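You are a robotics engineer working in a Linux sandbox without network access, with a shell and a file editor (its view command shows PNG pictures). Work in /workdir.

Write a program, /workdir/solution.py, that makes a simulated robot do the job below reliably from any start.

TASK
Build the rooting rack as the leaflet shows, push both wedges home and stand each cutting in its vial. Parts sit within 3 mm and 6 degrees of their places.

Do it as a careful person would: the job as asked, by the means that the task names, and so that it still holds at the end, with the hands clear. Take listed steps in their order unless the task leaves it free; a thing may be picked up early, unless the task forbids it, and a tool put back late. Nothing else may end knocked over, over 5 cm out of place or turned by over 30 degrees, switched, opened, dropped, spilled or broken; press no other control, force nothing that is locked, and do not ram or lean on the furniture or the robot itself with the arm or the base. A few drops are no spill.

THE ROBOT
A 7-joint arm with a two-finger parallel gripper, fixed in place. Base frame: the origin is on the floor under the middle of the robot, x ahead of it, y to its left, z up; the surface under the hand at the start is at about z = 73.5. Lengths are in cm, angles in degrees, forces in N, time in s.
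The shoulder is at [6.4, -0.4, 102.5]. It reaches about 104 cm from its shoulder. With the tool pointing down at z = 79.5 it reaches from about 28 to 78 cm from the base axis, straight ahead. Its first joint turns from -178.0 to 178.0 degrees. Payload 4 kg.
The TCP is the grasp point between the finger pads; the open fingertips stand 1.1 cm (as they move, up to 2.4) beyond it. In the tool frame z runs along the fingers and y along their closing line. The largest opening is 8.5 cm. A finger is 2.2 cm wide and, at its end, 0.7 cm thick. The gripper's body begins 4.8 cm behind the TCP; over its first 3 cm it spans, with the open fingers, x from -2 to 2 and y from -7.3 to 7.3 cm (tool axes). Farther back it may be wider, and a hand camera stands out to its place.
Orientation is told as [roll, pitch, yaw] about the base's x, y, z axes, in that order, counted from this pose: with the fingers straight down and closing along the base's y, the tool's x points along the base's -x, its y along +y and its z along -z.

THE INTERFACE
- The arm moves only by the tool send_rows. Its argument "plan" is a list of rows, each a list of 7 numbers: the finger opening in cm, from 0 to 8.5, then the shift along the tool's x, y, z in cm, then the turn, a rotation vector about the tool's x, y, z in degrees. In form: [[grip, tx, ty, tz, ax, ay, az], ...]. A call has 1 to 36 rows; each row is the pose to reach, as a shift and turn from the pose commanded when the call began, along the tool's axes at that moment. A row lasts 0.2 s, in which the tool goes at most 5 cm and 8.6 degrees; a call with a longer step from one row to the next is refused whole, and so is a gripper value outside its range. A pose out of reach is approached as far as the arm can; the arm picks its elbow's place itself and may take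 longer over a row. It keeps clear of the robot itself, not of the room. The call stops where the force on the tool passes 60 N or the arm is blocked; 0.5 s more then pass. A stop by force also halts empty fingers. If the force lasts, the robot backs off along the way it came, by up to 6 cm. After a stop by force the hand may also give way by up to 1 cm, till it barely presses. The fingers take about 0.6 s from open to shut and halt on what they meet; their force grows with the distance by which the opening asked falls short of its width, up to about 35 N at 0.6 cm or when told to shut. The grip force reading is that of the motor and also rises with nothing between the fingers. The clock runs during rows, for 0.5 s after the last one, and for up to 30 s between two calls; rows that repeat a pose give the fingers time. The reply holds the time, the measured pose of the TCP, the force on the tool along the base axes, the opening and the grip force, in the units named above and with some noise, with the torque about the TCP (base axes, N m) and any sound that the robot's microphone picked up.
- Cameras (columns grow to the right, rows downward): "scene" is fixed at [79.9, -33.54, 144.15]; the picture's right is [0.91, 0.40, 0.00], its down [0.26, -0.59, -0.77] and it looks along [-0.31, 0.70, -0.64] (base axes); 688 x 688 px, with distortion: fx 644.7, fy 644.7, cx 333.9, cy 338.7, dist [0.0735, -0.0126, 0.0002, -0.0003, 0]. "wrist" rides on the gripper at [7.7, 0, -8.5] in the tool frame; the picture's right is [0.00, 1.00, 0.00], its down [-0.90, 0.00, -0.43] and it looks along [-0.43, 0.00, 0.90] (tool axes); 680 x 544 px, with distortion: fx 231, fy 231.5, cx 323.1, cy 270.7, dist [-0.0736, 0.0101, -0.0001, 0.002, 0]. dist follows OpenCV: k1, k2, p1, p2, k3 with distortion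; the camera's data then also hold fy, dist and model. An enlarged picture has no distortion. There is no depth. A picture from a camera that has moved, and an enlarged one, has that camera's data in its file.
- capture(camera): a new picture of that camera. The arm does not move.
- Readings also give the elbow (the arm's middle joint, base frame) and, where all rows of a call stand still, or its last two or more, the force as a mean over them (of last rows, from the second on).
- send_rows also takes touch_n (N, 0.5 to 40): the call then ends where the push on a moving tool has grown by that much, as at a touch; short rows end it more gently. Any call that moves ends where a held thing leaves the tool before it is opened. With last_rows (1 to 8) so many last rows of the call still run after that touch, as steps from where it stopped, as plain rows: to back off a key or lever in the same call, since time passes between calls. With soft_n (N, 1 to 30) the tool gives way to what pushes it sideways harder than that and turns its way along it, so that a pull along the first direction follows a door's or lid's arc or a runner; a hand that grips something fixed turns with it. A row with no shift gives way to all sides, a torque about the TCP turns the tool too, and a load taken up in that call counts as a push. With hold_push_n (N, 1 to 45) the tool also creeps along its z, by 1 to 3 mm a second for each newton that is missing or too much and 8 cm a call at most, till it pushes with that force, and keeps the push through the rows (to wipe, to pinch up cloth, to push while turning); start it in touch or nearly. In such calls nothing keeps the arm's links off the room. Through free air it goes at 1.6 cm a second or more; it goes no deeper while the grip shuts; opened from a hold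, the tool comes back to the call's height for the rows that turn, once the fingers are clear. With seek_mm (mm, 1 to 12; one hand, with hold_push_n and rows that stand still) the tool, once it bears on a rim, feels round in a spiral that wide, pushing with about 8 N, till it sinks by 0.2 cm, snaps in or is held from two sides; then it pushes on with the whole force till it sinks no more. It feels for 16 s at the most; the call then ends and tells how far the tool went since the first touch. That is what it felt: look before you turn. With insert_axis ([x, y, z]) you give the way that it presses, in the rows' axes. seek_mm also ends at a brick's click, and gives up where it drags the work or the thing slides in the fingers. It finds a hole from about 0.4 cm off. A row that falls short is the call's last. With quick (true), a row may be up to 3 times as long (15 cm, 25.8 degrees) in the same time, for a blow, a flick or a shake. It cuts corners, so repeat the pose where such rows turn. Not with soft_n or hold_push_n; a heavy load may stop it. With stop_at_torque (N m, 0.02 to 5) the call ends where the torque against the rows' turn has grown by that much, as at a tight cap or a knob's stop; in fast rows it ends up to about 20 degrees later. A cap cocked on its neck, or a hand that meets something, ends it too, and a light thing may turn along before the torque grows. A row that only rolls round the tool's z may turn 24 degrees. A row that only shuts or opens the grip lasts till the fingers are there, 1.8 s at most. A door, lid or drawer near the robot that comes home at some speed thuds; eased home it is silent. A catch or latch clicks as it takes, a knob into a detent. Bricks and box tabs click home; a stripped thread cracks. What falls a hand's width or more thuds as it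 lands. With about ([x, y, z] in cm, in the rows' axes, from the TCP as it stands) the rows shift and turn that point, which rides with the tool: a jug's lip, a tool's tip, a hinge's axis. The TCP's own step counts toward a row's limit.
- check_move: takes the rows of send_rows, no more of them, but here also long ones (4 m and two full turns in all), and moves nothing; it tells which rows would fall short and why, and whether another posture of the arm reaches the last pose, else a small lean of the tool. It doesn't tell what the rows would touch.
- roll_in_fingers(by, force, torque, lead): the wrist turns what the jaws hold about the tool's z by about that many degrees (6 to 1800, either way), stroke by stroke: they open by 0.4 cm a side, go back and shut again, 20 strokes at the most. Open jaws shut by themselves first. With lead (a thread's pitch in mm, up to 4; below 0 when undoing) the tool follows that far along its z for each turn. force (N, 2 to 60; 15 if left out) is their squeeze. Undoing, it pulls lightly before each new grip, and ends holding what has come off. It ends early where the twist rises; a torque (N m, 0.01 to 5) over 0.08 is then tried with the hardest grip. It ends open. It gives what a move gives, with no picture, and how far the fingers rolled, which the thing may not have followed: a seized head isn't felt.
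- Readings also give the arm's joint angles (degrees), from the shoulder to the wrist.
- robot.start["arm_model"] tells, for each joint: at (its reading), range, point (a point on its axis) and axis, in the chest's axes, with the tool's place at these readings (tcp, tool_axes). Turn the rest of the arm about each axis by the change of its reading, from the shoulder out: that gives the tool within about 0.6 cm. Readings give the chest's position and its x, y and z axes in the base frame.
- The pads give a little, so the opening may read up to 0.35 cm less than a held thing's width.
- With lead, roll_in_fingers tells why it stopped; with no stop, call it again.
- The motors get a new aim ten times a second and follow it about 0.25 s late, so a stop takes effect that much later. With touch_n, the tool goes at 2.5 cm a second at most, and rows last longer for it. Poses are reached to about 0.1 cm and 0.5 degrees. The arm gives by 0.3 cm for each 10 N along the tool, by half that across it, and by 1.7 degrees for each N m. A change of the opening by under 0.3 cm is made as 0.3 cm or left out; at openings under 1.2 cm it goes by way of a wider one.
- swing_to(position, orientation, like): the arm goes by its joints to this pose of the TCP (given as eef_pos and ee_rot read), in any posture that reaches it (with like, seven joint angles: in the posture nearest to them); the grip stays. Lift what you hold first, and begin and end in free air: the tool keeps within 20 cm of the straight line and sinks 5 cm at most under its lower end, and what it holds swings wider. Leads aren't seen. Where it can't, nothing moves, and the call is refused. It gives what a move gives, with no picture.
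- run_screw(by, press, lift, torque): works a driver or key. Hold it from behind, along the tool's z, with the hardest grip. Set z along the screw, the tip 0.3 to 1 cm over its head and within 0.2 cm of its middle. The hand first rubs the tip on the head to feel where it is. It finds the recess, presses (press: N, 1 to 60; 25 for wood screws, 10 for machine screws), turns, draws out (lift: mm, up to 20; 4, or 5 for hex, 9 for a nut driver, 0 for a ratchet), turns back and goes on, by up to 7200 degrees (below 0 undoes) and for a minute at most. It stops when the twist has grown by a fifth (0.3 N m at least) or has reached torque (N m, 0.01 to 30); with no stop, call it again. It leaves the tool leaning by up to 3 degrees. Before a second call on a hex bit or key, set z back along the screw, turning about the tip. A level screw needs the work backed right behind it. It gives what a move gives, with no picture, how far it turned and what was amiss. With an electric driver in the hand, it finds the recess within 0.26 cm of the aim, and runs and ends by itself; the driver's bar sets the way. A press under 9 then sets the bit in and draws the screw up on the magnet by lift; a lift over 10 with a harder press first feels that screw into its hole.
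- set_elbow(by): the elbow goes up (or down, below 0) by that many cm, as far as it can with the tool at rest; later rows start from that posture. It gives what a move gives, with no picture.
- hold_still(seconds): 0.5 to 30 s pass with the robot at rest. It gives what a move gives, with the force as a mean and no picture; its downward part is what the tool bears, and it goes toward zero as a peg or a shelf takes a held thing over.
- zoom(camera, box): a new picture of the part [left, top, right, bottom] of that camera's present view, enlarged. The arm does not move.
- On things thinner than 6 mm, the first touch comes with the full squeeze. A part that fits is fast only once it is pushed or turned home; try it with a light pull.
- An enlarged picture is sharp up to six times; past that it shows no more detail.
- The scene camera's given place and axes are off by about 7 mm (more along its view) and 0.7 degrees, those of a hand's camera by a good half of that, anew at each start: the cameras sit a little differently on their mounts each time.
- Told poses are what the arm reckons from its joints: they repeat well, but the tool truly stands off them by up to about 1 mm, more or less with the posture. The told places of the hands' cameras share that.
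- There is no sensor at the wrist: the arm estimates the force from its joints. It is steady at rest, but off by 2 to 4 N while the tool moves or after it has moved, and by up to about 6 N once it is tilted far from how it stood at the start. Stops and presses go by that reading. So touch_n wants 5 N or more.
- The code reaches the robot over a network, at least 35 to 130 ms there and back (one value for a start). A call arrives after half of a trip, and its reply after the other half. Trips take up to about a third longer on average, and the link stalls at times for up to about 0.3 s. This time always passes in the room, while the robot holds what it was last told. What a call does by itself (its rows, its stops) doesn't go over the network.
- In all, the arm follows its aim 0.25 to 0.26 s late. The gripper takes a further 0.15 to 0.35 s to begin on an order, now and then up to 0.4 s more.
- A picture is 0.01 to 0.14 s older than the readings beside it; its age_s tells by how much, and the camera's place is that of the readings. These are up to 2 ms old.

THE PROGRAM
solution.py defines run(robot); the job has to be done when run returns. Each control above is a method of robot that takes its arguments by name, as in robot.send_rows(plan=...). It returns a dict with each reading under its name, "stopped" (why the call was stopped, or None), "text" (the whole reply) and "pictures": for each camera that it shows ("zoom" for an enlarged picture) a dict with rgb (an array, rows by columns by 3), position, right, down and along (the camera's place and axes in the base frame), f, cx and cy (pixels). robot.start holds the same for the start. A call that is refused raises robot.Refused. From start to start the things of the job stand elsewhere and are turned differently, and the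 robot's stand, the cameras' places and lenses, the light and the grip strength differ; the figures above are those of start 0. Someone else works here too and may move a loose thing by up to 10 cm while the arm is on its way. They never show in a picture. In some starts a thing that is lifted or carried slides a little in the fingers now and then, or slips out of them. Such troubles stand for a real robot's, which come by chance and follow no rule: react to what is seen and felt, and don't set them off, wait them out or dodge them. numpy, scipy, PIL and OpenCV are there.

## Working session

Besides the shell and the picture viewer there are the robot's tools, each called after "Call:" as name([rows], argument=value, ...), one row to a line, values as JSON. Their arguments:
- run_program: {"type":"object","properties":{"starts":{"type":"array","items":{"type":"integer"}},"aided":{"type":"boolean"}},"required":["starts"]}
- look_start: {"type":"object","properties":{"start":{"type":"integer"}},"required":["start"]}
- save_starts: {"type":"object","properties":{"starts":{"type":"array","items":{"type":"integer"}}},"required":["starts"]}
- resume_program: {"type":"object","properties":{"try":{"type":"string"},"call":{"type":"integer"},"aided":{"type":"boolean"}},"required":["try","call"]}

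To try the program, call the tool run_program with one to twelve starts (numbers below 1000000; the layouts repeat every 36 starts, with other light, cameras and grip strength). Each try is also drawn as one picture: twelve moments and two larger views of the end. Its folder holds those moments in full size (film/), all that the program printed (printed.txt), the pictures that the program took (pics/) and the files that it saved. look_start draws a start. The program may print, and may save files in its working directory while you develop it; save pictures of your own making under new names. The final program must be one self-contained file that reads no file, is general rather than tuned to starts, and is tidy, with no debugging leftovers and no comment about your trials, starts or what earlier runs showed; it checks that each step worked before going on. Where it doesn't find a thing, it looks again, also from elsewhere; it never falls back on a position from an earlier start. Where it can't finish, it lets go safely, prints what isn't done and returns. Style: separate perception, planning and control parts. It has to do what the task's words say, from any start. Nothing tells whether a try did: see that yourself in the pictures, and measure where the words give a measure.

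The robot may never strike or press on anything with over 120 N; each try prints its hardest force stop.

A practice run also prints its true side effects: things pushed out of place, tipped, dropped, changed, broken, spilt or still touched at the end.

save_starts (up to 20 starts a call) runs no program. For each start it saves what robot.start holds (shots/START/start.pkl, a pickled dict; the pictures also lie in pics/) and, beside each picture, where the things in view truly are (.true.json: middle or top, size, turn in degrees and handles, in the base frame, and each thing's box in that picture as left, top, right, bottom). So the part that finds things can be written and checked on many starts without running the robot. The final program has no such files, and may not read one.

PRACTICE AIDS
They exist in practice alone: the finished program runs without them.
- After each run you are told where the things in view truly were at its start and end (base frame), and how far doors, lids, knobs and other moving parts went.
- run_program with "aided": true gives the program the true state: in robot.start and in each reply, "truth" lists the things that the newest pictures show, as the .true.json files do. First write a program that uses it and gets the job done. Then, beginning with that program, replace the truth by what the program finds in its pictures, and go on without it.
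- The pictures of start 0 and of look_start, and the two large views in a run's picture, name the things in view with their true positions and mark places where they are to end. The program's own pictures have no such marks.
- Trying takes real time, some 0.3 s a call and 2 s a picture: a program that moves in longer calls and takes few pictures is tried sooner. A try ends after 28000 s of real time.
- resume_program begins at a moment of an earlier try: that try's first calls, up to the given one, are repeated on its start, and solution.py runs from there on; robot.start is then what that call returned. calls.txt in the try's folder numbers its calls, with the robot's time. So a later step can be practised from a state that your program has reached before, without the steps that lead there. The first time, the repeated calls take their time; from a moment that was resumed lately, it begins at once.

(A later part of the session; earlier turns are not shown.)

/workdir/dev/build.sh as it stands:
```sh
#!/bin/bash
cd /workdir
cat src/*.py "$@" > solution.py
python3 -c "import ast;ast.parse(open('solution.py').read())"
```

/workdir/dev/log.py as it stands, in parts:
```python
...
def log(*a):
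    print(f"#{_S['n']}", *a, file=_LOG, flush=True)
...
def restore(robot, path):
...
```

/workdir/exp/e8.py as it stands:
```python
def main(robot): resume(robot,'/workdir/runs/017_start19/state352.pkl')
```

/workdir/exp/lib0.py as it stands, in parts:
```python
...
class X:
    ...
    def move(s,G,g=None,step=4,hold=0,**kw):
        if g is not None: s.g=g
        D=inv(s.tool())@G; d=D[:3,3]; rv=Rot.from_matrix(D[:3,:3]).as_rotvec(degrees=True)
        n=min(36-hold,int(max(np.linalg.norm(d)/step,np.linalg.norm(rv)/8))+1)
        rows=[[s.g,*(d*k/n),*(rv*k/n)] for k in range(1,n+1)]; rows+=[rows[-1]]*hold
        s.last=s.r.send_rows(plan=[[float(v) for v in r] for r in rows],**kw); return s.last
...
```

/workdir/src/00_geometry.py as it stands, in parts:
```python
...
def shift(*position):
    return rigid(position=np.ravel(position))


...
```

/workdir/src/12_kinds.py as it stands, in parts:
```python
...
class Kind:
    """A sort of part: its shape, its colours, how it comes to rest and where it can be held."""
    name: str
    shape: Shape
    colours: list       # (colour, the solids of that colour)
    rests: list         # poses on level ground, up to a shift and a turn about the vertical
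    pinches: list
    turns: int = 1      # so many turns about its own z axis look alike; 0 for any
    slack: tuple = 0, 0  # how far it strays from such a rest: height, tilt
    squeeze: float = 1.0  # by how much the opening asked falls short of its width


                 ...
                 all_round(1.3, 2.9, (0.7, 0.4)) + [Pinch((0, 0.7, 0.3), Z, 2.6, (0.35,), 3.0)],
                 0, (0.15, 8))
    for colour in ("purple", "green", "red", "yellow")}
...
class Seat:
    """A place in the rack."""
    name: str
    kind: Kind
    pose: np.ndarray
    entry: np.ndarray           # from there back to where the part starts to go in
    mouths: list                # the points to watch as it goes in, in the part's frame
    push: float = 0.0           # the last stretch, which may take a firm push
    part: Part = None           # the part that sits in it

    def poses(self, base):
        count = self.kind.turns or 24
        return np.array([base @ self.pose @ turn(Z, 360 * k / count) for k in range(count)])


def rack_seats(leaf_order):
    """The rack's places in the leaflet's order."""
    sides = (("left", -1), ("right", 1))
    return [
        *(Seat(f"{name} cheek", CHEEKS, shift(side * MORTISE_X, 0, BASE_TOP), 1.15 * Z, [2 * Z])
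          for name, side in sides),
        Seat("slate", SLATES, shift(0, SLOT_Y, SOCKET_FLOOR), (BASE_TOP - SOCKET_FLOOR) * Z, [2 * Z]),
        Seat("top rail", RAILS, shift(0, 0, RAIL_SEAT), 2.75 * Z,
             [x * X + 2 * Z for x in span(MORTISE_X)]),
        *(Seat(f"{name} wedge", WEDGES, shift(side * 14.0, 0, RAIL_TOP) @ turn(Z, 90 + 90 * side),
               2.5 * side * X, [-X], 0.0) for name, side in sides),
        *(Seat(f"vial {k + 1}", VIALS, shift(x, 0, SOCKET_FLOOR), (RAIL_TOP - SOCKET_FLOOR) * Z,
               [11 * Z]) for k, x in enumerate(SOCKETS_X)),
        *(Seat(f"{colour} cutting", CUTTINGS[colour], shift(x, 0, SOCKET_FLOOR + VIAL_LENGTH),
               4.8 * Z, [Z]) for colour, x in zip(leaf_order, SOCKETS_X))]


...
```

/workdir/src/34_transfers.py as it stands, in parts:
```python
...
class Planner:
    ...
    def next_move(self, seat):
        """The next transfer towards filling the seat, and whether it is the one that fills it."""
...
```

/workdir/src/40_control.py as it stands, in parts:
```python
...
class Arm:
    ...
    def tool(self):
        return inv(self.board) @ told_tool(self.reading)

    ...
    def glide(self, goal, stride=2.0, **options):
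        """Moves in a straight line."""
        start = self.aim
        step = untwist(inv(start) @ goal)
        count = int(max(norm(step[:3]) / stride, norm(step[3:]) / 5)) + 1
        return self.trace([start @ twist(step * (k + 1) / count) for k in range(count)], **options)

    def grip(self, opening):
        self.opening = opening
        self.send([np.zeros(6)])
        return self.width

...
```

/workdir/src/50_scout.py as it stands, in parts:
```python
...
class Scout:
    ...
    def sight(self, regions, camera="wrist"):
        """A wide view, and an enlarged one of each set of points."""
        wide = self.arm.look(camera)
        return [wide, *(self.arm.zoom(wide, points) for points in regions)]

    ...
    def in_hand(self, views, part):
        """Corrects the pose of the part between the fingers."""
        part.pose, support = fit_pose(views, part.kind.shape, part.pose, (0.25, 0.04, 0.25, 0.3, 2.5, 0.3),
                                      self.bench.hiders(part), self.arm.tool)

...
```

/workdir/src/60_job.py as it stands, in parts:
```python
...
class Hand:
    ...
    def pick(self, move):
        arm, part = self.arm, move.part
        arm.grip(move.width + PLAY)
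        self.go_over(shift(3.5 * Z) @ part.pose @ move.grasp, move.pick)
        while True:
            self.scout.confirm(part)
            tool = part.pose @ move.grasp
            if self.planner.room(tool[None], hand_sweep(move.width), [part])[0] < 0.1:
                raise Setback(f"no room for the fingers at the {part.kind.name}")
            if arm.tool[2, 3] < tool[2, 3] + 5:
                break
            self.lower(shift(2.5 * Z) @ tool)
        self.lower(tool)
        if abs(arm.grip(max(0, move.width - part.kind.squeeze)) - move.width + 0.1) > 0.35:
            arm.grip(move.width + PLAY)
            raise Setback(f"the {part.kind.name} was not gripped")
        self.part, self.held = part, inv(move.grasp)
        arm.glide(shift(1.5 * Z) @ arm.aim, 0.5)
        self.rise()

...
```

```bash
cd /workdir; ls runs; L=$(ls -d runs/* | tail -1); head -40 $L/log.txt | cut -c1-220; ls $L; cat shots/19/pics/*scene*.true.json | head -c 2500
```

```text
002_start0
004_start8
005_start10
006_start10
007_start10
008_start0
008_start6
009_start1
009_start12
009_start14
009_start15
009_start19
009_start2
009_start22
009_start24
009_start3
009_start5
009_start6
009_start8
010_start1
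011_start19
012_start19
013_start19
014_start19
015_start19
016_start19
017_start19
018_start19
#352 STEP purple cutting real 275
#352 PLAN purple cutting ('purple cutting', array([36.36,  3.76,  1.52]), '>', array([-9.6,  0. , 11.8]), True, np.float64(2.9), 33, 60, np.float64(5.9))
#353   send_ n1  t385 [ 8.82 -0.2  14.86] F [ 0.5  1.6 -0.2] g 4.0 0.1 
#354   send_ n1  t386 [ 8.86 -0.15 16.08] F [0.6 1.8 1.4] g 4.0 0.0 
#355   swing n0  t388 [34.33  2.47 16.02] F [ 0.2  1.1 -2.5] g 4.0 0.0 
#356   send_ n1  t389 [34.35  2.53 15.01] F [0.7 0.7 0. ] g 4.0 0.0 
#358  fit confirm CUTTING [357, 358] [ 0.07  0.   -0.06 -0.    0.22  0.16] s0.76 at [36.3   3.72  1.47]
#359   send_ n5 {'touch_n': 8.0} t393 [34.25  2.5   5.51] F [-0.1  0.9 -0.5] g 4.0 0.1 
#361  fit confirm CUTTING [360, 361] [ 0.01  0.01 -0.05 -0.    0.37  0.02] s0.73 at [36.29  3.71  1.42]
#362   send_ n2 {'touch_n': 8.0} t395 [34.25  2.48  2.94] F [ 2.2  1.2 -0.3] g 4.0 0.1 
#363   send_ n1  t396 [34.27  2.44  2.96] F [2.3 1.6 0.3] g 2.32 8.8 
#364   send_ n1  t397 [34.26  2.45  2.96] F [ 2.3  1.8 -0.1] g 4.07 0.1 
#364 PRINT purple cutting: the purple cutting was not gripped
#365   send_ n5  t399 [34.23  2.47 14.9 ] F [0.8 1.6 0.7] g 4.07 0.1 
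#365 STEP purple cutting real 288
#365 PLAN purple cutting ('purple cutting', array([36.29,  3.71,  1.42]), '>', array([-9.6,  0. , 11.8]), True, np.float64(2.9), 34, 60, np.float64(5.9))
#366   send_ n1  t400 [34.21  2.5  14.93] F [0.7 1.6 0.5] g 4.07 0.0 
#367   send_ n1  t400 [34.21  2.48 14.92] F [0.7 1.6 0.6] g 4.07 0.0 
#369  fit confirm CUTTING [368, 369] [-0.01  0.02 -0.02 -0.   -1.14 -0.12] s0.76 at [36.31  3.7   1.39]
#370   send_ n5 {'touch_n': 8.0} t405 [34.3   2.54  5.53] F [0.8 1.6 0.4] g 4.07 0.0 
#372  fit confirm CUTTING [371, 372] [0.03 0.07 0.03 0.   0.51 0.05] s0.72 at [36.31  3.62  1.43]
#373   send_ n2 {'touch_n': 8.0} t407 [34.24  2.41  3.01] F [ 1.6  1.8 -0.9] g 4.07 0.0 
#374   send_ n1  t408 [34.23  2.42  3.05] F [ 1.6  1.8 -0.1] g 2.32 8.8 
#375   send_ n1  t409 [34.23  2.41  3.05] F [ 1.6  1.8 -0.8] g 4.07 0.1 
#375 PRINT purple cutting: the purple cutting was not gripped
#376   send_ n4  t410 [34.26  2.32 14.92] F [ 0.4  1.8 -1.5] g 4.07 0.1 
#376 STEP purple cutting real 299
#376 PLAN purple cutting ('purple cutting', array([36.31,  3.62,  1.43]), '>', array([-9.6,  0. , 11.8]), True, np.float64(2.9), 33, 60, np.float64(5.9))
#377   send_ n1  t411 [34.28  2.36 14.97] F [ 0.7  2.1 -0.3] g 4.07 0.0 
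#378   send_ n1  t412 [34.28  2.36 14.96] F [ 0.6  2.2 -0.3] g 4.07 0.1 
#380  fit confirm CUTTING [379, 380] [-0.07 -0.02 -0.    0.   -2.31 -0.22] s0.74 at [36.36  3.67  1.39]
#381   send_ n5 {'touch_n': 8.0} t416 [34.45  2.47  5.53] F [ 2.1  2.1 -0.2] g 4.07 0.0 
#383  fit confirm CUTTING [382, 383] [ 0.1   0.01  0.03 -0.    1.02  0.03] s0.71 at [36.29  3.61  1.43]
#384   send_ n2 {'touch_n': 8.0} t418 [34.28  2.39  3.03] F [0.2 3.2 0.3] g 4.07 0.1 
#385   send_ n1  t419 [34.26  2.39  3.06] F [0.2 3.2 0.8] g 2.32 9.0 
#386   send_ n1  t421 [34.26  2.39  3.06] F [0.3 3.3 0.2] g 4.07 0.1 
#386 PRINT purple cutting: the purple cutting was not gripped
#387   send_ n4  t422 [34.25  2.39 14.96] F [ 1.3  1.3 -0.5] g 4.07 0.1 
#387 STEP purple cutting real 309
#387 PLAN purple cutting ('purple cutting', array([36.29,  3.61,  1.43]), '>', array([-9.6,  0. , 11.8]), True, np.float64(2.9), 32, 60, np.float64(5.9))
calls.txt
film
film.png
fits.pkl
log.txt
piccalls.pkl
pics
printed.txt
solution.py
state352.pkl
state365.pkl
state376.pkl
state387.pkl
state398.pkl
state409.pkl
state419.pkl
state430.pkl
{"time_s": 0.0, "things": [{"name": "side cheek", "centre": [60.6, -37.9, 79.6], "size": [1.2, 5.4, 9.9], "yaw": -135.0, "tilt": 0, "foot_top_z": [74.6, 84.5], "box": [308, 234, 336, 281]}, {"name": "locking wedge", "centre": [61.2, -33.8, 75.4], "size": [4.4, 1.2, 2.0], "yaw": -68.0, "tilt": 0, "foot_top_z": [74.4, 76.4], "box": [291, 265, 309, 277]}, {"name": "side cheek", "centre": [28.7, -69.8, 79.6], "size": [1.2, 5.4, 9.9], "yaw": -135.0, "tilt": 0, "foot_top_z": [74.6, 84.5], "box": [453, 394, 492, 449]}, {"name": "locking wedge", "centre": [32.9, -48.2, 75.4], "size": [4.4, 1.2, 2.0], "yaw": 32.0, "tilt": 0, "foot_top_z": [74.4, 76.4], "box": [330, 383, 344, 406]}, {"name": "top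 rail", "centre": [31.2, -40.4, 76.1], "size": [34.0, 5.0, 1.0], "yaw": -135.0, "tilt": 0, "foot_top_z": [75.6, 76.6], "box": [231, 318, 356, 474]}, {"name": "rooting vial", "centre": [47.3, -18.3, 79.9], "size": [2.8, 2.8, 11.0], "yaw": 71.0, "tilt": 0, "foot_top_z": [74.4, 85.4], "box": [184, 256, 209, 312]}, {"name": "tradescantia cutting", "centre": [21.0, -79.4, 75.8], "size": [5.3, 2.9, 13.2], "yaw": 166.0, "tilt": 93, "foot_top_z": [73.6, 78.0], "box": [485, 477, 584, 520]}, {"name": "rooting vial", "centre": [49.1, -28.6, 79.9], "size": [2.8, 2.8, 11.0], "yaw": -73.0, "tilt": 0, "foot_top_z": [74.4, 85.4], "box": [244, 259, 265, 315]}, {"name": "pothos cutting", "centre": [43.2, -41.6, 75.8], "size": [5.0, 2.9, 13.0], "yaw": 139.0, "tilt": 98, "foot_top_z": [73.5, 78.2], "box": [290, 322, 337, 359]}, {"name": "rooting vial", "centre": [66.0, -16.3, 79.9], "size": [2.8, 2.8, 11.0], "yaw": 20.0, "tilt": 0, "foot_top_z": [74.4, 85.4], "box": [215, 198, 235, 251]}, {"name": "coleus cutting", "centre": [11.3, -67.8, 75.8], "size": [5.0, 2.9, 13.0], "yaw": -43.0, "tilt": 98, "foot_top_z": [73.3, 78.3], "box": [408, 499, 477, 587]}, {"name": "rooting vial", "centre": [55.9, -52.2, 79.9], "size": [2.8, 2.8, 11.0], "yaw": 132.0, "tilt": 0, "foot_top_z": [74.4, 85.4], "box": [381, 256, 401, 313]}, {"name": "philodendron cutting", "centre": [5.7, -63.7, 75.8], "size": [5.3, 2.9, 13.2], "yaw": 155.0, "tilt": 98, "foot_top_z": [73.4, 78.2], "box": [356, 539, 447, 604]}, {"name": "slate sign", "centre": [69.0, -30.9, 76.8], "size": [9.0, 0.5, 4.0], "yaw": -135.0, "tilt": 0, "foot_top_z": [74.8, 78.8], "box": [289, 220, 312, 255]}, {"name": "work board", "centre": [38.5, -47.7, 76.6], "size": [88.0, 32.5, 6.3], "yaw": -135.0, "tilt": 0, "foot_top_z": [73.5, 79.8], "box": [160,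 214,
```

```bash
cd /workdir; python3 - <<'E'
import re
p='src/12_kinds.py'; s=open(p).read()
s=s.replace("    squeeze: float = 1.0  # by how much the opening asked falls short of its width\n","    give: float = 0.0   # by how much it may yield to the fingers\n")
s=s.replace("0, (0.15, 8))","0, (0.15, 8), 0.6)")
s=s.replace("    push: float = 0.0           # the last stretch, which may take a firm push\n","")
s=s.replace("[-X], 0.0)","[-X])")
open(p,'w').write(s)
p='src/60_job.py'; s=open(p).read()
s=s.replace("if abs(arm.grip(max(0, move.width - part.kind.squeeze)) - move.width + 0.1) > 0.35:","if not -0.3 < move.width - arm.grip(max(0, move.width - 1.0)) < 0.3 + part.kind.give:")
open(p,'w').write(s)
E
dev/build.sh dev/log.py exp/e8.py; cat runs/*/log.txt | grep -v fit | grep -o ' g [0-9.]* [0-9.]* .*' | cut -d' ' -f5- | sort | uniq -c | sort -rn | head
```

```text
    422 
      9 stopped in row 6: the force on the tool changed by as much as was aske
      2 stopped in row 7: the force on the tool changed by as much as was aske
      1 stopped in row 9: the force on the tool changed by as much as was aske
      1 stopped in row 2: the held thing left the tool; the commanded pose is  heard: thud
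```

Call:
resume_program(try="017_start19", call=352)

```text
start 19: the program ran to its end; ended at 400 s after 14 calls; force stops 0; side effects: none; picture: runs/019_start19/film.png
truly, at the start (base frame, cm): side cheek middle [60.6, -37.9, 79.6], turned -135.0 degrees; locking wedge middle [61.2, -33.8, 75.4], turned -68.0 degrees; side cheek middle [28.7, -69.8, 79.6], turned -135.0 degrees; locking wedge middle [32.9, -48.2, 75.4], turned 32.0 degrees; top rail middle [31.2, -40.4, 76.1], turned -135.0 degrees; rooting vial middle [47.3, -18.3, 79.9], turned 71.0 degrees; tradescantia cutting middle [21.0, -79.4, 75.8], turned 166.0 degrees; rooting vial middle [49.1, -28.6, 79.9], turned -73.0 degrees; pothos cutting middle [43.2, -41.6, 75.8], turned 139.0 degrees; rooting vial middle [66.0, -16.3, 79.9], turned 20.0 degrees; coleus cutting middle [11.3, -67.8, 75.8], turned -43.0 degrees; rooting vial middle [55.9, -52.2, 79.9], turned 132.0 degrees; philodendron cutting middle [5.7, -63.7, 75.8], turned 155.0 degrees; slate sign middle [69.0, -30.9, 76.8], turned -135.0 degrees; work board middle [38.5, -47.7, 76.6], turned -135.0 degrees; rooting rack base middle [43.6, -52.8, 75.4], turned -135.0 degrees
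truly, at the end (base frame, cm): side cheek middle [53.3, -43.1, 80.2], turned -135.0 degrees; locking wedge middle [53.5, -43.0, 84.4], turned -135.0 degrees; side cheek middle [33.8, -62.6, 80.2], turned -135.0 degrees; locking wedge middle [33.7, -62.8, 84.4], turned 45.0 degrees; top rail middle [43.6, -52.9, 82.9], turned -135.0 degrees; rooting vial middle [41.3, -55.1, 80.7], turned 80.0 degrees; tradescantia cutting middle [13.3, -83.5, 75.8], turned 21.0 degrees; rooting vial middle [45.8, -50.6, 80.7], turned -58.0 degrees; pothos cutting middle [43.2, -41.6, 75.8], turned 139.0 degrees; rooting vial middle [36.7, -59.7, 80.7], turned -54.0 degrees; coleus cutting middle [11.3, -67.8, 75.8], turned -48.0 degrees; rooting vial middle [50.4, -46.1, 80.7], turned 102.0 degrees; philodendron cutting middle [5.7, -63.7, 75.8], turned 155.0 degrees; slate sign middle [41.1, -50.4, 77.2], turned -135.0 degrees; leaflet middle [53.7, -75.6, 86.8], turned -129.0 degrees; rooting rack base middle [43.6, -52.8, 75.4], turned -135.0 degrees
purple cutting: the arm was stopped on its way (stopped in row 4: the held thing left the tool; the commanded pose is now the measured one)
^^^^^^^^^^^^^^^^^^^^^^^^^^^^^^^^^^^^^^^^^^^^^^
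  File "solution.py", line 1375, in travel
    raise Setback(f"the arm was stopped on its way ({stopped})")
<run_path>.Setback: the arm was stopped on its way (stopped in row 4: the held thing left the tool; the commanded pose is now the measured one)

During handling of the above exception, another exception occurred:

Traceback (most recent call last):
  File "solution.py", line 1734, in run
    try: main(_Spy(robot))
         ~~~~^^^^^^^^^^^^^
  File "solution.py", line 1743, in main
    def main(robot): resume(robot,'/workdir/runs/017_start19/state352.pkl')
                     ~~~~~~^^^^^^^^^^^^^^^^^^^^^^^^^^^^^^^^^^^^^^^^^^^^^^^^
  File "solution.py", line 1742, in resume
    if not seat.part: job.fill(seat)
                      ~~~~~~~~^^^^^^
  File "solution.py", line 1640, in fill
    raise GiveUp("stuck")
<run_path>.GiveUp: stuck

calls 366 real 12 t 399.8
```

```bash
cd /workdir; cat runs/019_start19/log.txt | cut -c1-200; tail -12 runs/017_start19/log.txt | grep '^#' | cut -c1-200;  grep -A6 '^#36[2-6] ' runs/017_start19/log.txt | grep '^#' | cut -c1-200 | tail -8; tail -5 runs/019_start19/calls.txt | cut -c1-300
```

```text
#352 STEP purple cutting real 0
#352 PLAN purple cutting ('purple cutting', array([36.36,  3.76,  1.52]), '>', array([-9.6,  0. , 11.8]), True, np.float64(2.9), 33, 60, np.float64(5.9))
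#353   send_ n1  t385 [ 8.82 -0.2  14.86] F [ 0.5  1.6 -0.2] g 4.0 0.1 
#354   send_ n1  t386 [ 8.95 -0.19 16.07] F [0.4 1.8 1.7] g 4.0 0.0 
#355   swing n0  t388 [34.37  2.55 15.94] F [ 0.7  0.8 -1.7] g 4.0 0.0 
#356   send_ n1  t389 [34.35  2.54 15.04] F [1.1 0.3 0.4] g 4.0 0.0 
#358  fit confirm CUTTING [357, 358] [ 0.09  0.01 -0.07 -0.   -0.14  0.21] s0.75 at [36.29  3.71  1.45]
#359   send_ n5 {'touch_n': 8.0} t393 [34.25  2.48  5.51] F [ 0.5  0.9 -0.3] g 4.0 0.1 
#361  fit confirm CUTTING [360, 361] [ 0.01  0.03 -0.01  0.   -0.24 -0.04] s0.72 at [36.29  3.68  1.44]
#362   send_ n2 {'touch_n': 8.0} t395 [34.29  2.43  2.99] F [1.2 0.1 0. ] g 4.0 0.1 
#363   send_ n1  t396 [34.3   2.44  3.03] F [1.1 0.1 0.8] g 2.32 9.0 
#364   send_ n3  t397 [34.3   2.45  4.52] F [ 1.3  1.3 -1.1] g 2.39 10.8 
#365   send_ n4  t398 [34.28  2.42 15.58] F [ 1.1  0.8 -0.4] g 2.32 7.8 
#366   send_ n4  t400 [34.48  2.44 22.5 ] F [ 1.6  0.4 -1.3] g 1.92 0.1 stopped in row 4: the held thing left the tool; the commanded pose is 
#366 PRINT purple cutting: the arm was stopped on its way (stopped in row 4: the held thing left the tool; the commanded pose is now the measured one)
#366 PRINT ^^^^^^^^^^^^^^^^^^^^^^^^^^^^^^^^^^^^^^^^^^^^^^
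  File "solution.py", line 1375, in travel
    raise Setback(f"the arm was stopped on its way ({stopped})")
<run_path>.Setback: the arm was stopped on its way (stopped in row 4: the held thing left the tool; the commanded pose is now the measured one)

During handling of the above exception, another exception occurred:

Traceback (most recent call last):
  File "solution.py", line 1734, in run
    try: main(_Spy(robot))
         ~~~~^^^^^^^^^^^^^
  File "solution.py", line 1743, in main
    def main(robot): resume(robot,'/workdir/runs/017_start19/state352.pkl')
                     ~~~~~~^^^^^^^^^^^^^^^^^^^^^^^^^^^^^^^^^^^^^^^^^^^^^^^^
  File "solution.py", line 1742, in resume
    if not seat.part: job.fill(seat)
                      ~~~~~~~~^^^^^^
  File "solution.py", line 1640, in fill
    raise GiveUp("stuck")
<run_path>.GiveUp: stuck

#366 PRINT calls 366 real 12 t 399.8
#366 PRINT calls 366 real 415 t 399.6
#362   send_ n2 {'touch_n': 8.0} t395 [34.37  2.48  3.05] F [ 1.9  0.8 -0.3] g 4.0 0.0 
#363   send_ n1  t396 [34.37  2.46  3.11] F [1.9 0.8 0.2] g 2.65 2.7 
#364   send_ n3  t397 [34.3   2.43  4.51] F [ 1.1  1.4 -1. ] g 2.6 2.0 
#365   send_ n4  t398 [34.31  2.45 15.52] F [ 1.   1.  -0.5] g 2.6 1.8 
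#366   send_ n2  t400 [34.34  2.45 19.93] F [ 1.2  1.6 -0.9] g 2.48 0.1 stopped in row 2: the held thing left the tool; the commanded pose is  heard: thud
#366 PRINT purple cutting: the arm was stopped on its way (stopped in row 2: the held thing left the tool; the commanded pose is now the measured one)
#366 PRINT ver
#366 PRINT calls 366 real 415 t 399.6
362 394.7 s send_rows
363 395.9 s send_rows
364 397.0 s send_rows
365 398.5 s send_rows
366 399.8 s send_rows
```

View /workdir/runs/019_start19/film.png

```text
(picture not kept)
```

```bash
cd /workdir; cat > exp/e9.py <<'E'
def main(robot):
    job=restore(robot,'/workdir/runs/017_start19/state352.pkl'); arm=job.arm; hand=job.hand
    seat=job.seats[-4]; move,final=job.planner.next_move(seat); part=move.part
    log('grasp',move.grasp)
    hand.rise=lambda least=0: None
    hand.pick(move)
    for k in range(5):
        part.pose=arm.tool@hand.held
        job.scout.in_hand(job.scout.sight([part.points])+job.scout.sight([part.points],'scene')[1:],part)
        if k==0: robot.hold_still(seconds=6)
        else:
            if arm.glide(shift(5*Z)@arm.aim,3.0): break
E
dev/build.sh dev/log.py exp/e9.py
```

```text
(no output)
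```

Call:
resume_program(try="017_start19", call=352)

```text
start 19: the program ran to its end; ended at 409 s after 37 calls; force stops 0; side effects: rack cutting0 is still touched; picture: runs/020_start19/film.png
truly, at the start (base frame, cm): side cheek middle [60.6, -37.9, 79.6], turned -135.0 degrees; locking wedge middle [61.2, -33.8, 75.4], turned -68.0 degrees; side cheek middle [28.7, -69.8, 79.6], turned -135.0 degrees; locking wedge middle [32.9, -48.2, 75.4], turned 32.0 degrees; top rail middle [31.2, -40.4, 76.1], turned -135.0 degrees; rooting vial middle [47.3, -18.3, 79.9], turned 71.0 degrees; tradescantia cutting middle [21.0, -79.4, 75.8], turned 166.0 degrees; rooting vial middle [49.1, -28.6, 79.9], turned -73.0 degrees; pothos cutting middle [43.2, -41.6, 75.8], turned 139.0 degrees; rooting vial middle [66.0, -16.3, 79.9], turned 20.0 degrees; coleus cutting middle [11.3, -67.8, 75.8], turned -43.0 degrees; rooting vial middle [55.9, -52.2, 79.9], turned 132.0 degrees; philodendron cutting middle [5.7, -63.7, 75.8], turned 155.0 degrees; slate sign middle [69.0, -30.9, 76.8], turned -135.0 degrees; work board middle [38.5, -47.7, 76.6], turned -135.0 degrees; rooting rack base middle [43.6, -52.8, 75.4], turned -135.0 degrees
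truly, at the end (base frame, cm): side cheek middle [53.3, -43.1, 80.2], turned -135.0 degrees; locking wedge middle [53.5, -43.0, 84.4], turned -135.0 degrees; side cheek middle [33.8, -62.6, 80.2], turned -135.0 degrees; locking wedge middle [33.7, -62.8, 84.4], turned 45.0 degrees; top rail middle [43.6, -52.9, 82.9], turned -135.0 degrees; rooting vial middle [41.3, -55.1, 80.7], turned 80.0 degrees; tradescantia cutting middle [20.9, -79.4, 97.3], turned 165.0 degrees; rooting vial middle [45.8, -50.6, 80.7], turned -58.0 degrees; pothos cutting middle [43.2, -41.6, 75.8], turned 139.0 degrees; rooting vial middle [36.7, -59.7, 80.7], turned -54.0 degrees; coleus cutting middle [11.3, -67.8, 75.8], turned -48.0 degrees; rooting vial middle [50.4, -46.1, 80.7], turned 102.0 degrees; philodendron cutting middle [5.7, -63.7, 75.8], turned 155.0 degrees; slate sign middle [41.1, -50.4, 77.2], turned -135.0 degrees; leaflet middle [53.7, -75.6, 86.8], turned -129.0 degrees; rooting rack base middle [43.6, -52.8, 75.4], turned -135.0 degrees
calls 389 real 29 t 408.7
```

```bash
cd /workdir; L=$(ls -d runs/* | tail -1); cat $L/log.txt | cut -c1-200 | tail -n +3; cat dev/show.py
```

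```text
 [ 0.5   0.   -0.87  1.7 ]
 [-0.87  0.   -0.5   2.28]
 [ 0.    0.    0.    1.  ]]
#353   send_ n1  t385 [ 8.82 -0.2  14.86] F [ 0.5  1.6 -0.3] g 4.0 0.1 
#354   send_ n1  t386 [ 8.86 -0.16 16.03] F [1.1 0.7 0.2] g 4.0 0.0 
#355   swing n0  t388 [34.34  2.57 16.02] F [ 1.3  0.1 -2. ] g 4.0 0.0 
#356   send_ n1  t388 [34.35  2.49 14.97] F [ 1.5  1.6 -0.3] g 4.0 0.0 
#358  fit confirm CUTTING [357, 358] [ 0.09  0.01 -0.03  0.   -1.2   0.16] s0.76 at [36.29  3.71  1.48]
#359   send_ n5 {'touch_n': 8.0} t393 [34.26  2.49  5.54] F [0.8 1.3 0.2] g 4.0 0.1 
#361  fit confirm CUTTING [360, 361] [-0.01  0.01 -0.04 -0.    2.51 -0.01] s0.71 at [36.3   3.7   1.48]
#362   send_ n2 {'touch_n': 8.0} t395 [34.27  2.44  2.98] F [ 0.5  0.1 -0.6] g 4.0 0.1 
#363   send_ n1  t396 [34.27  2.44  2.99] F [ 0.3  0.  -0.2] g 2.32 9.0 
#364   send_ n3  t397 [34.28  2.39  4.47] F [ 1.4  1.  -1.3] g 2.32 7.9 
#368  fit in_hand CUTTING [365, 366, 368] [ 0.07 -0.02  0.09  0.03 -0.67  0.02] s0.49 at [36.4  3.7  2.9]
#369   hold_ n0 {'seconds': 6} t404 [34.25  2.41  4.43] F [ 1.4  0.8 -1.3] g 2.32 7.8 
#373  fit in_hand CUTTING [370, 371, 373] [ 0.02 -0.03  0.02  0.04 -1.5   0.02] s0.49 at [36.3   3.65  2.89]
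#374   send_ n2  t405 [34.19  2.45  9.52] F [ 0.9  1.8 -3.6] g 2.32 7.8 
#378  fit in_hand CUTTING [375, 376, 378] [-0.06 -0.01  0.16  0.   -1.72  0.03] s0.52 at [36.24  3.69  7.76]
#379   send_ n2  t406 [34.25  2.44 14.51] F [ 1.1  0.8 -2.1] g 2.32 8.0 
#383  fit in_hand CUTTING [380, 381, 383] [-0.04 -0.    0.1  -0.   -2.06  0.02] s0.49 at [36.28  3.67 12.81]
#384   send_ n2  t408 [34.23  2.39 19.47] F [ 1.8  1.8 -1. ] g 2.32 9.1 
#388  fit in_hand CUTTING [385, 386, 388] [ 0.01  0.04 -0.   -0.21 -1.58  0.23] s0.53 at [36.29  3.57 17.9 ]
#389   send_ n2  t409 [34.23  2.4  24.47] F [ 0.2  1.5 -1.7] g 2.32 8.3 
#389 PRINT calls 389 real 29 t 408.7
from common import *
run=sys.argv[1]; F=load_fits(run); ims=[]; size=int(os.environ.get('SZ',700)); off=int(os.environ.get('OFF',0))
for a in sys.argv[2:]:
    c,_,who=a.partition(':'); c=int(c)
    fs=[f for f in F if c in f['calls'] and who in f['who']]
    f=fs[0]; v=f['get'](off)[f['calls'].index(c)]
    o=overlay(v,f['shape'],f['out'],f['hiders'],size,pad=float(os.environ.get('PAD',1.15)),others=[(g['shape'],g['out']) for g in fs[1:]])
    cv2.putText(o,f"{c} {f['who']} {f['s']:.2f}",(4,14),0,0.5,(255,255,255)); ims.append(o)
n=int(os.environ.get('COLS',2))
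while len(ims)%n: ims.append(0*ims[0])
cv2.imwrite('view/a.png',np.vstack([np.hstack(ims[i:i+n]) for i in range(0,len(ims),n)]))
```

```bash
cd /workdir; SZ=600 PAD=0.8 COLS=2 dev/py dev/show.py 020_start19 366 368 386 388
```

```text
(no output)
```

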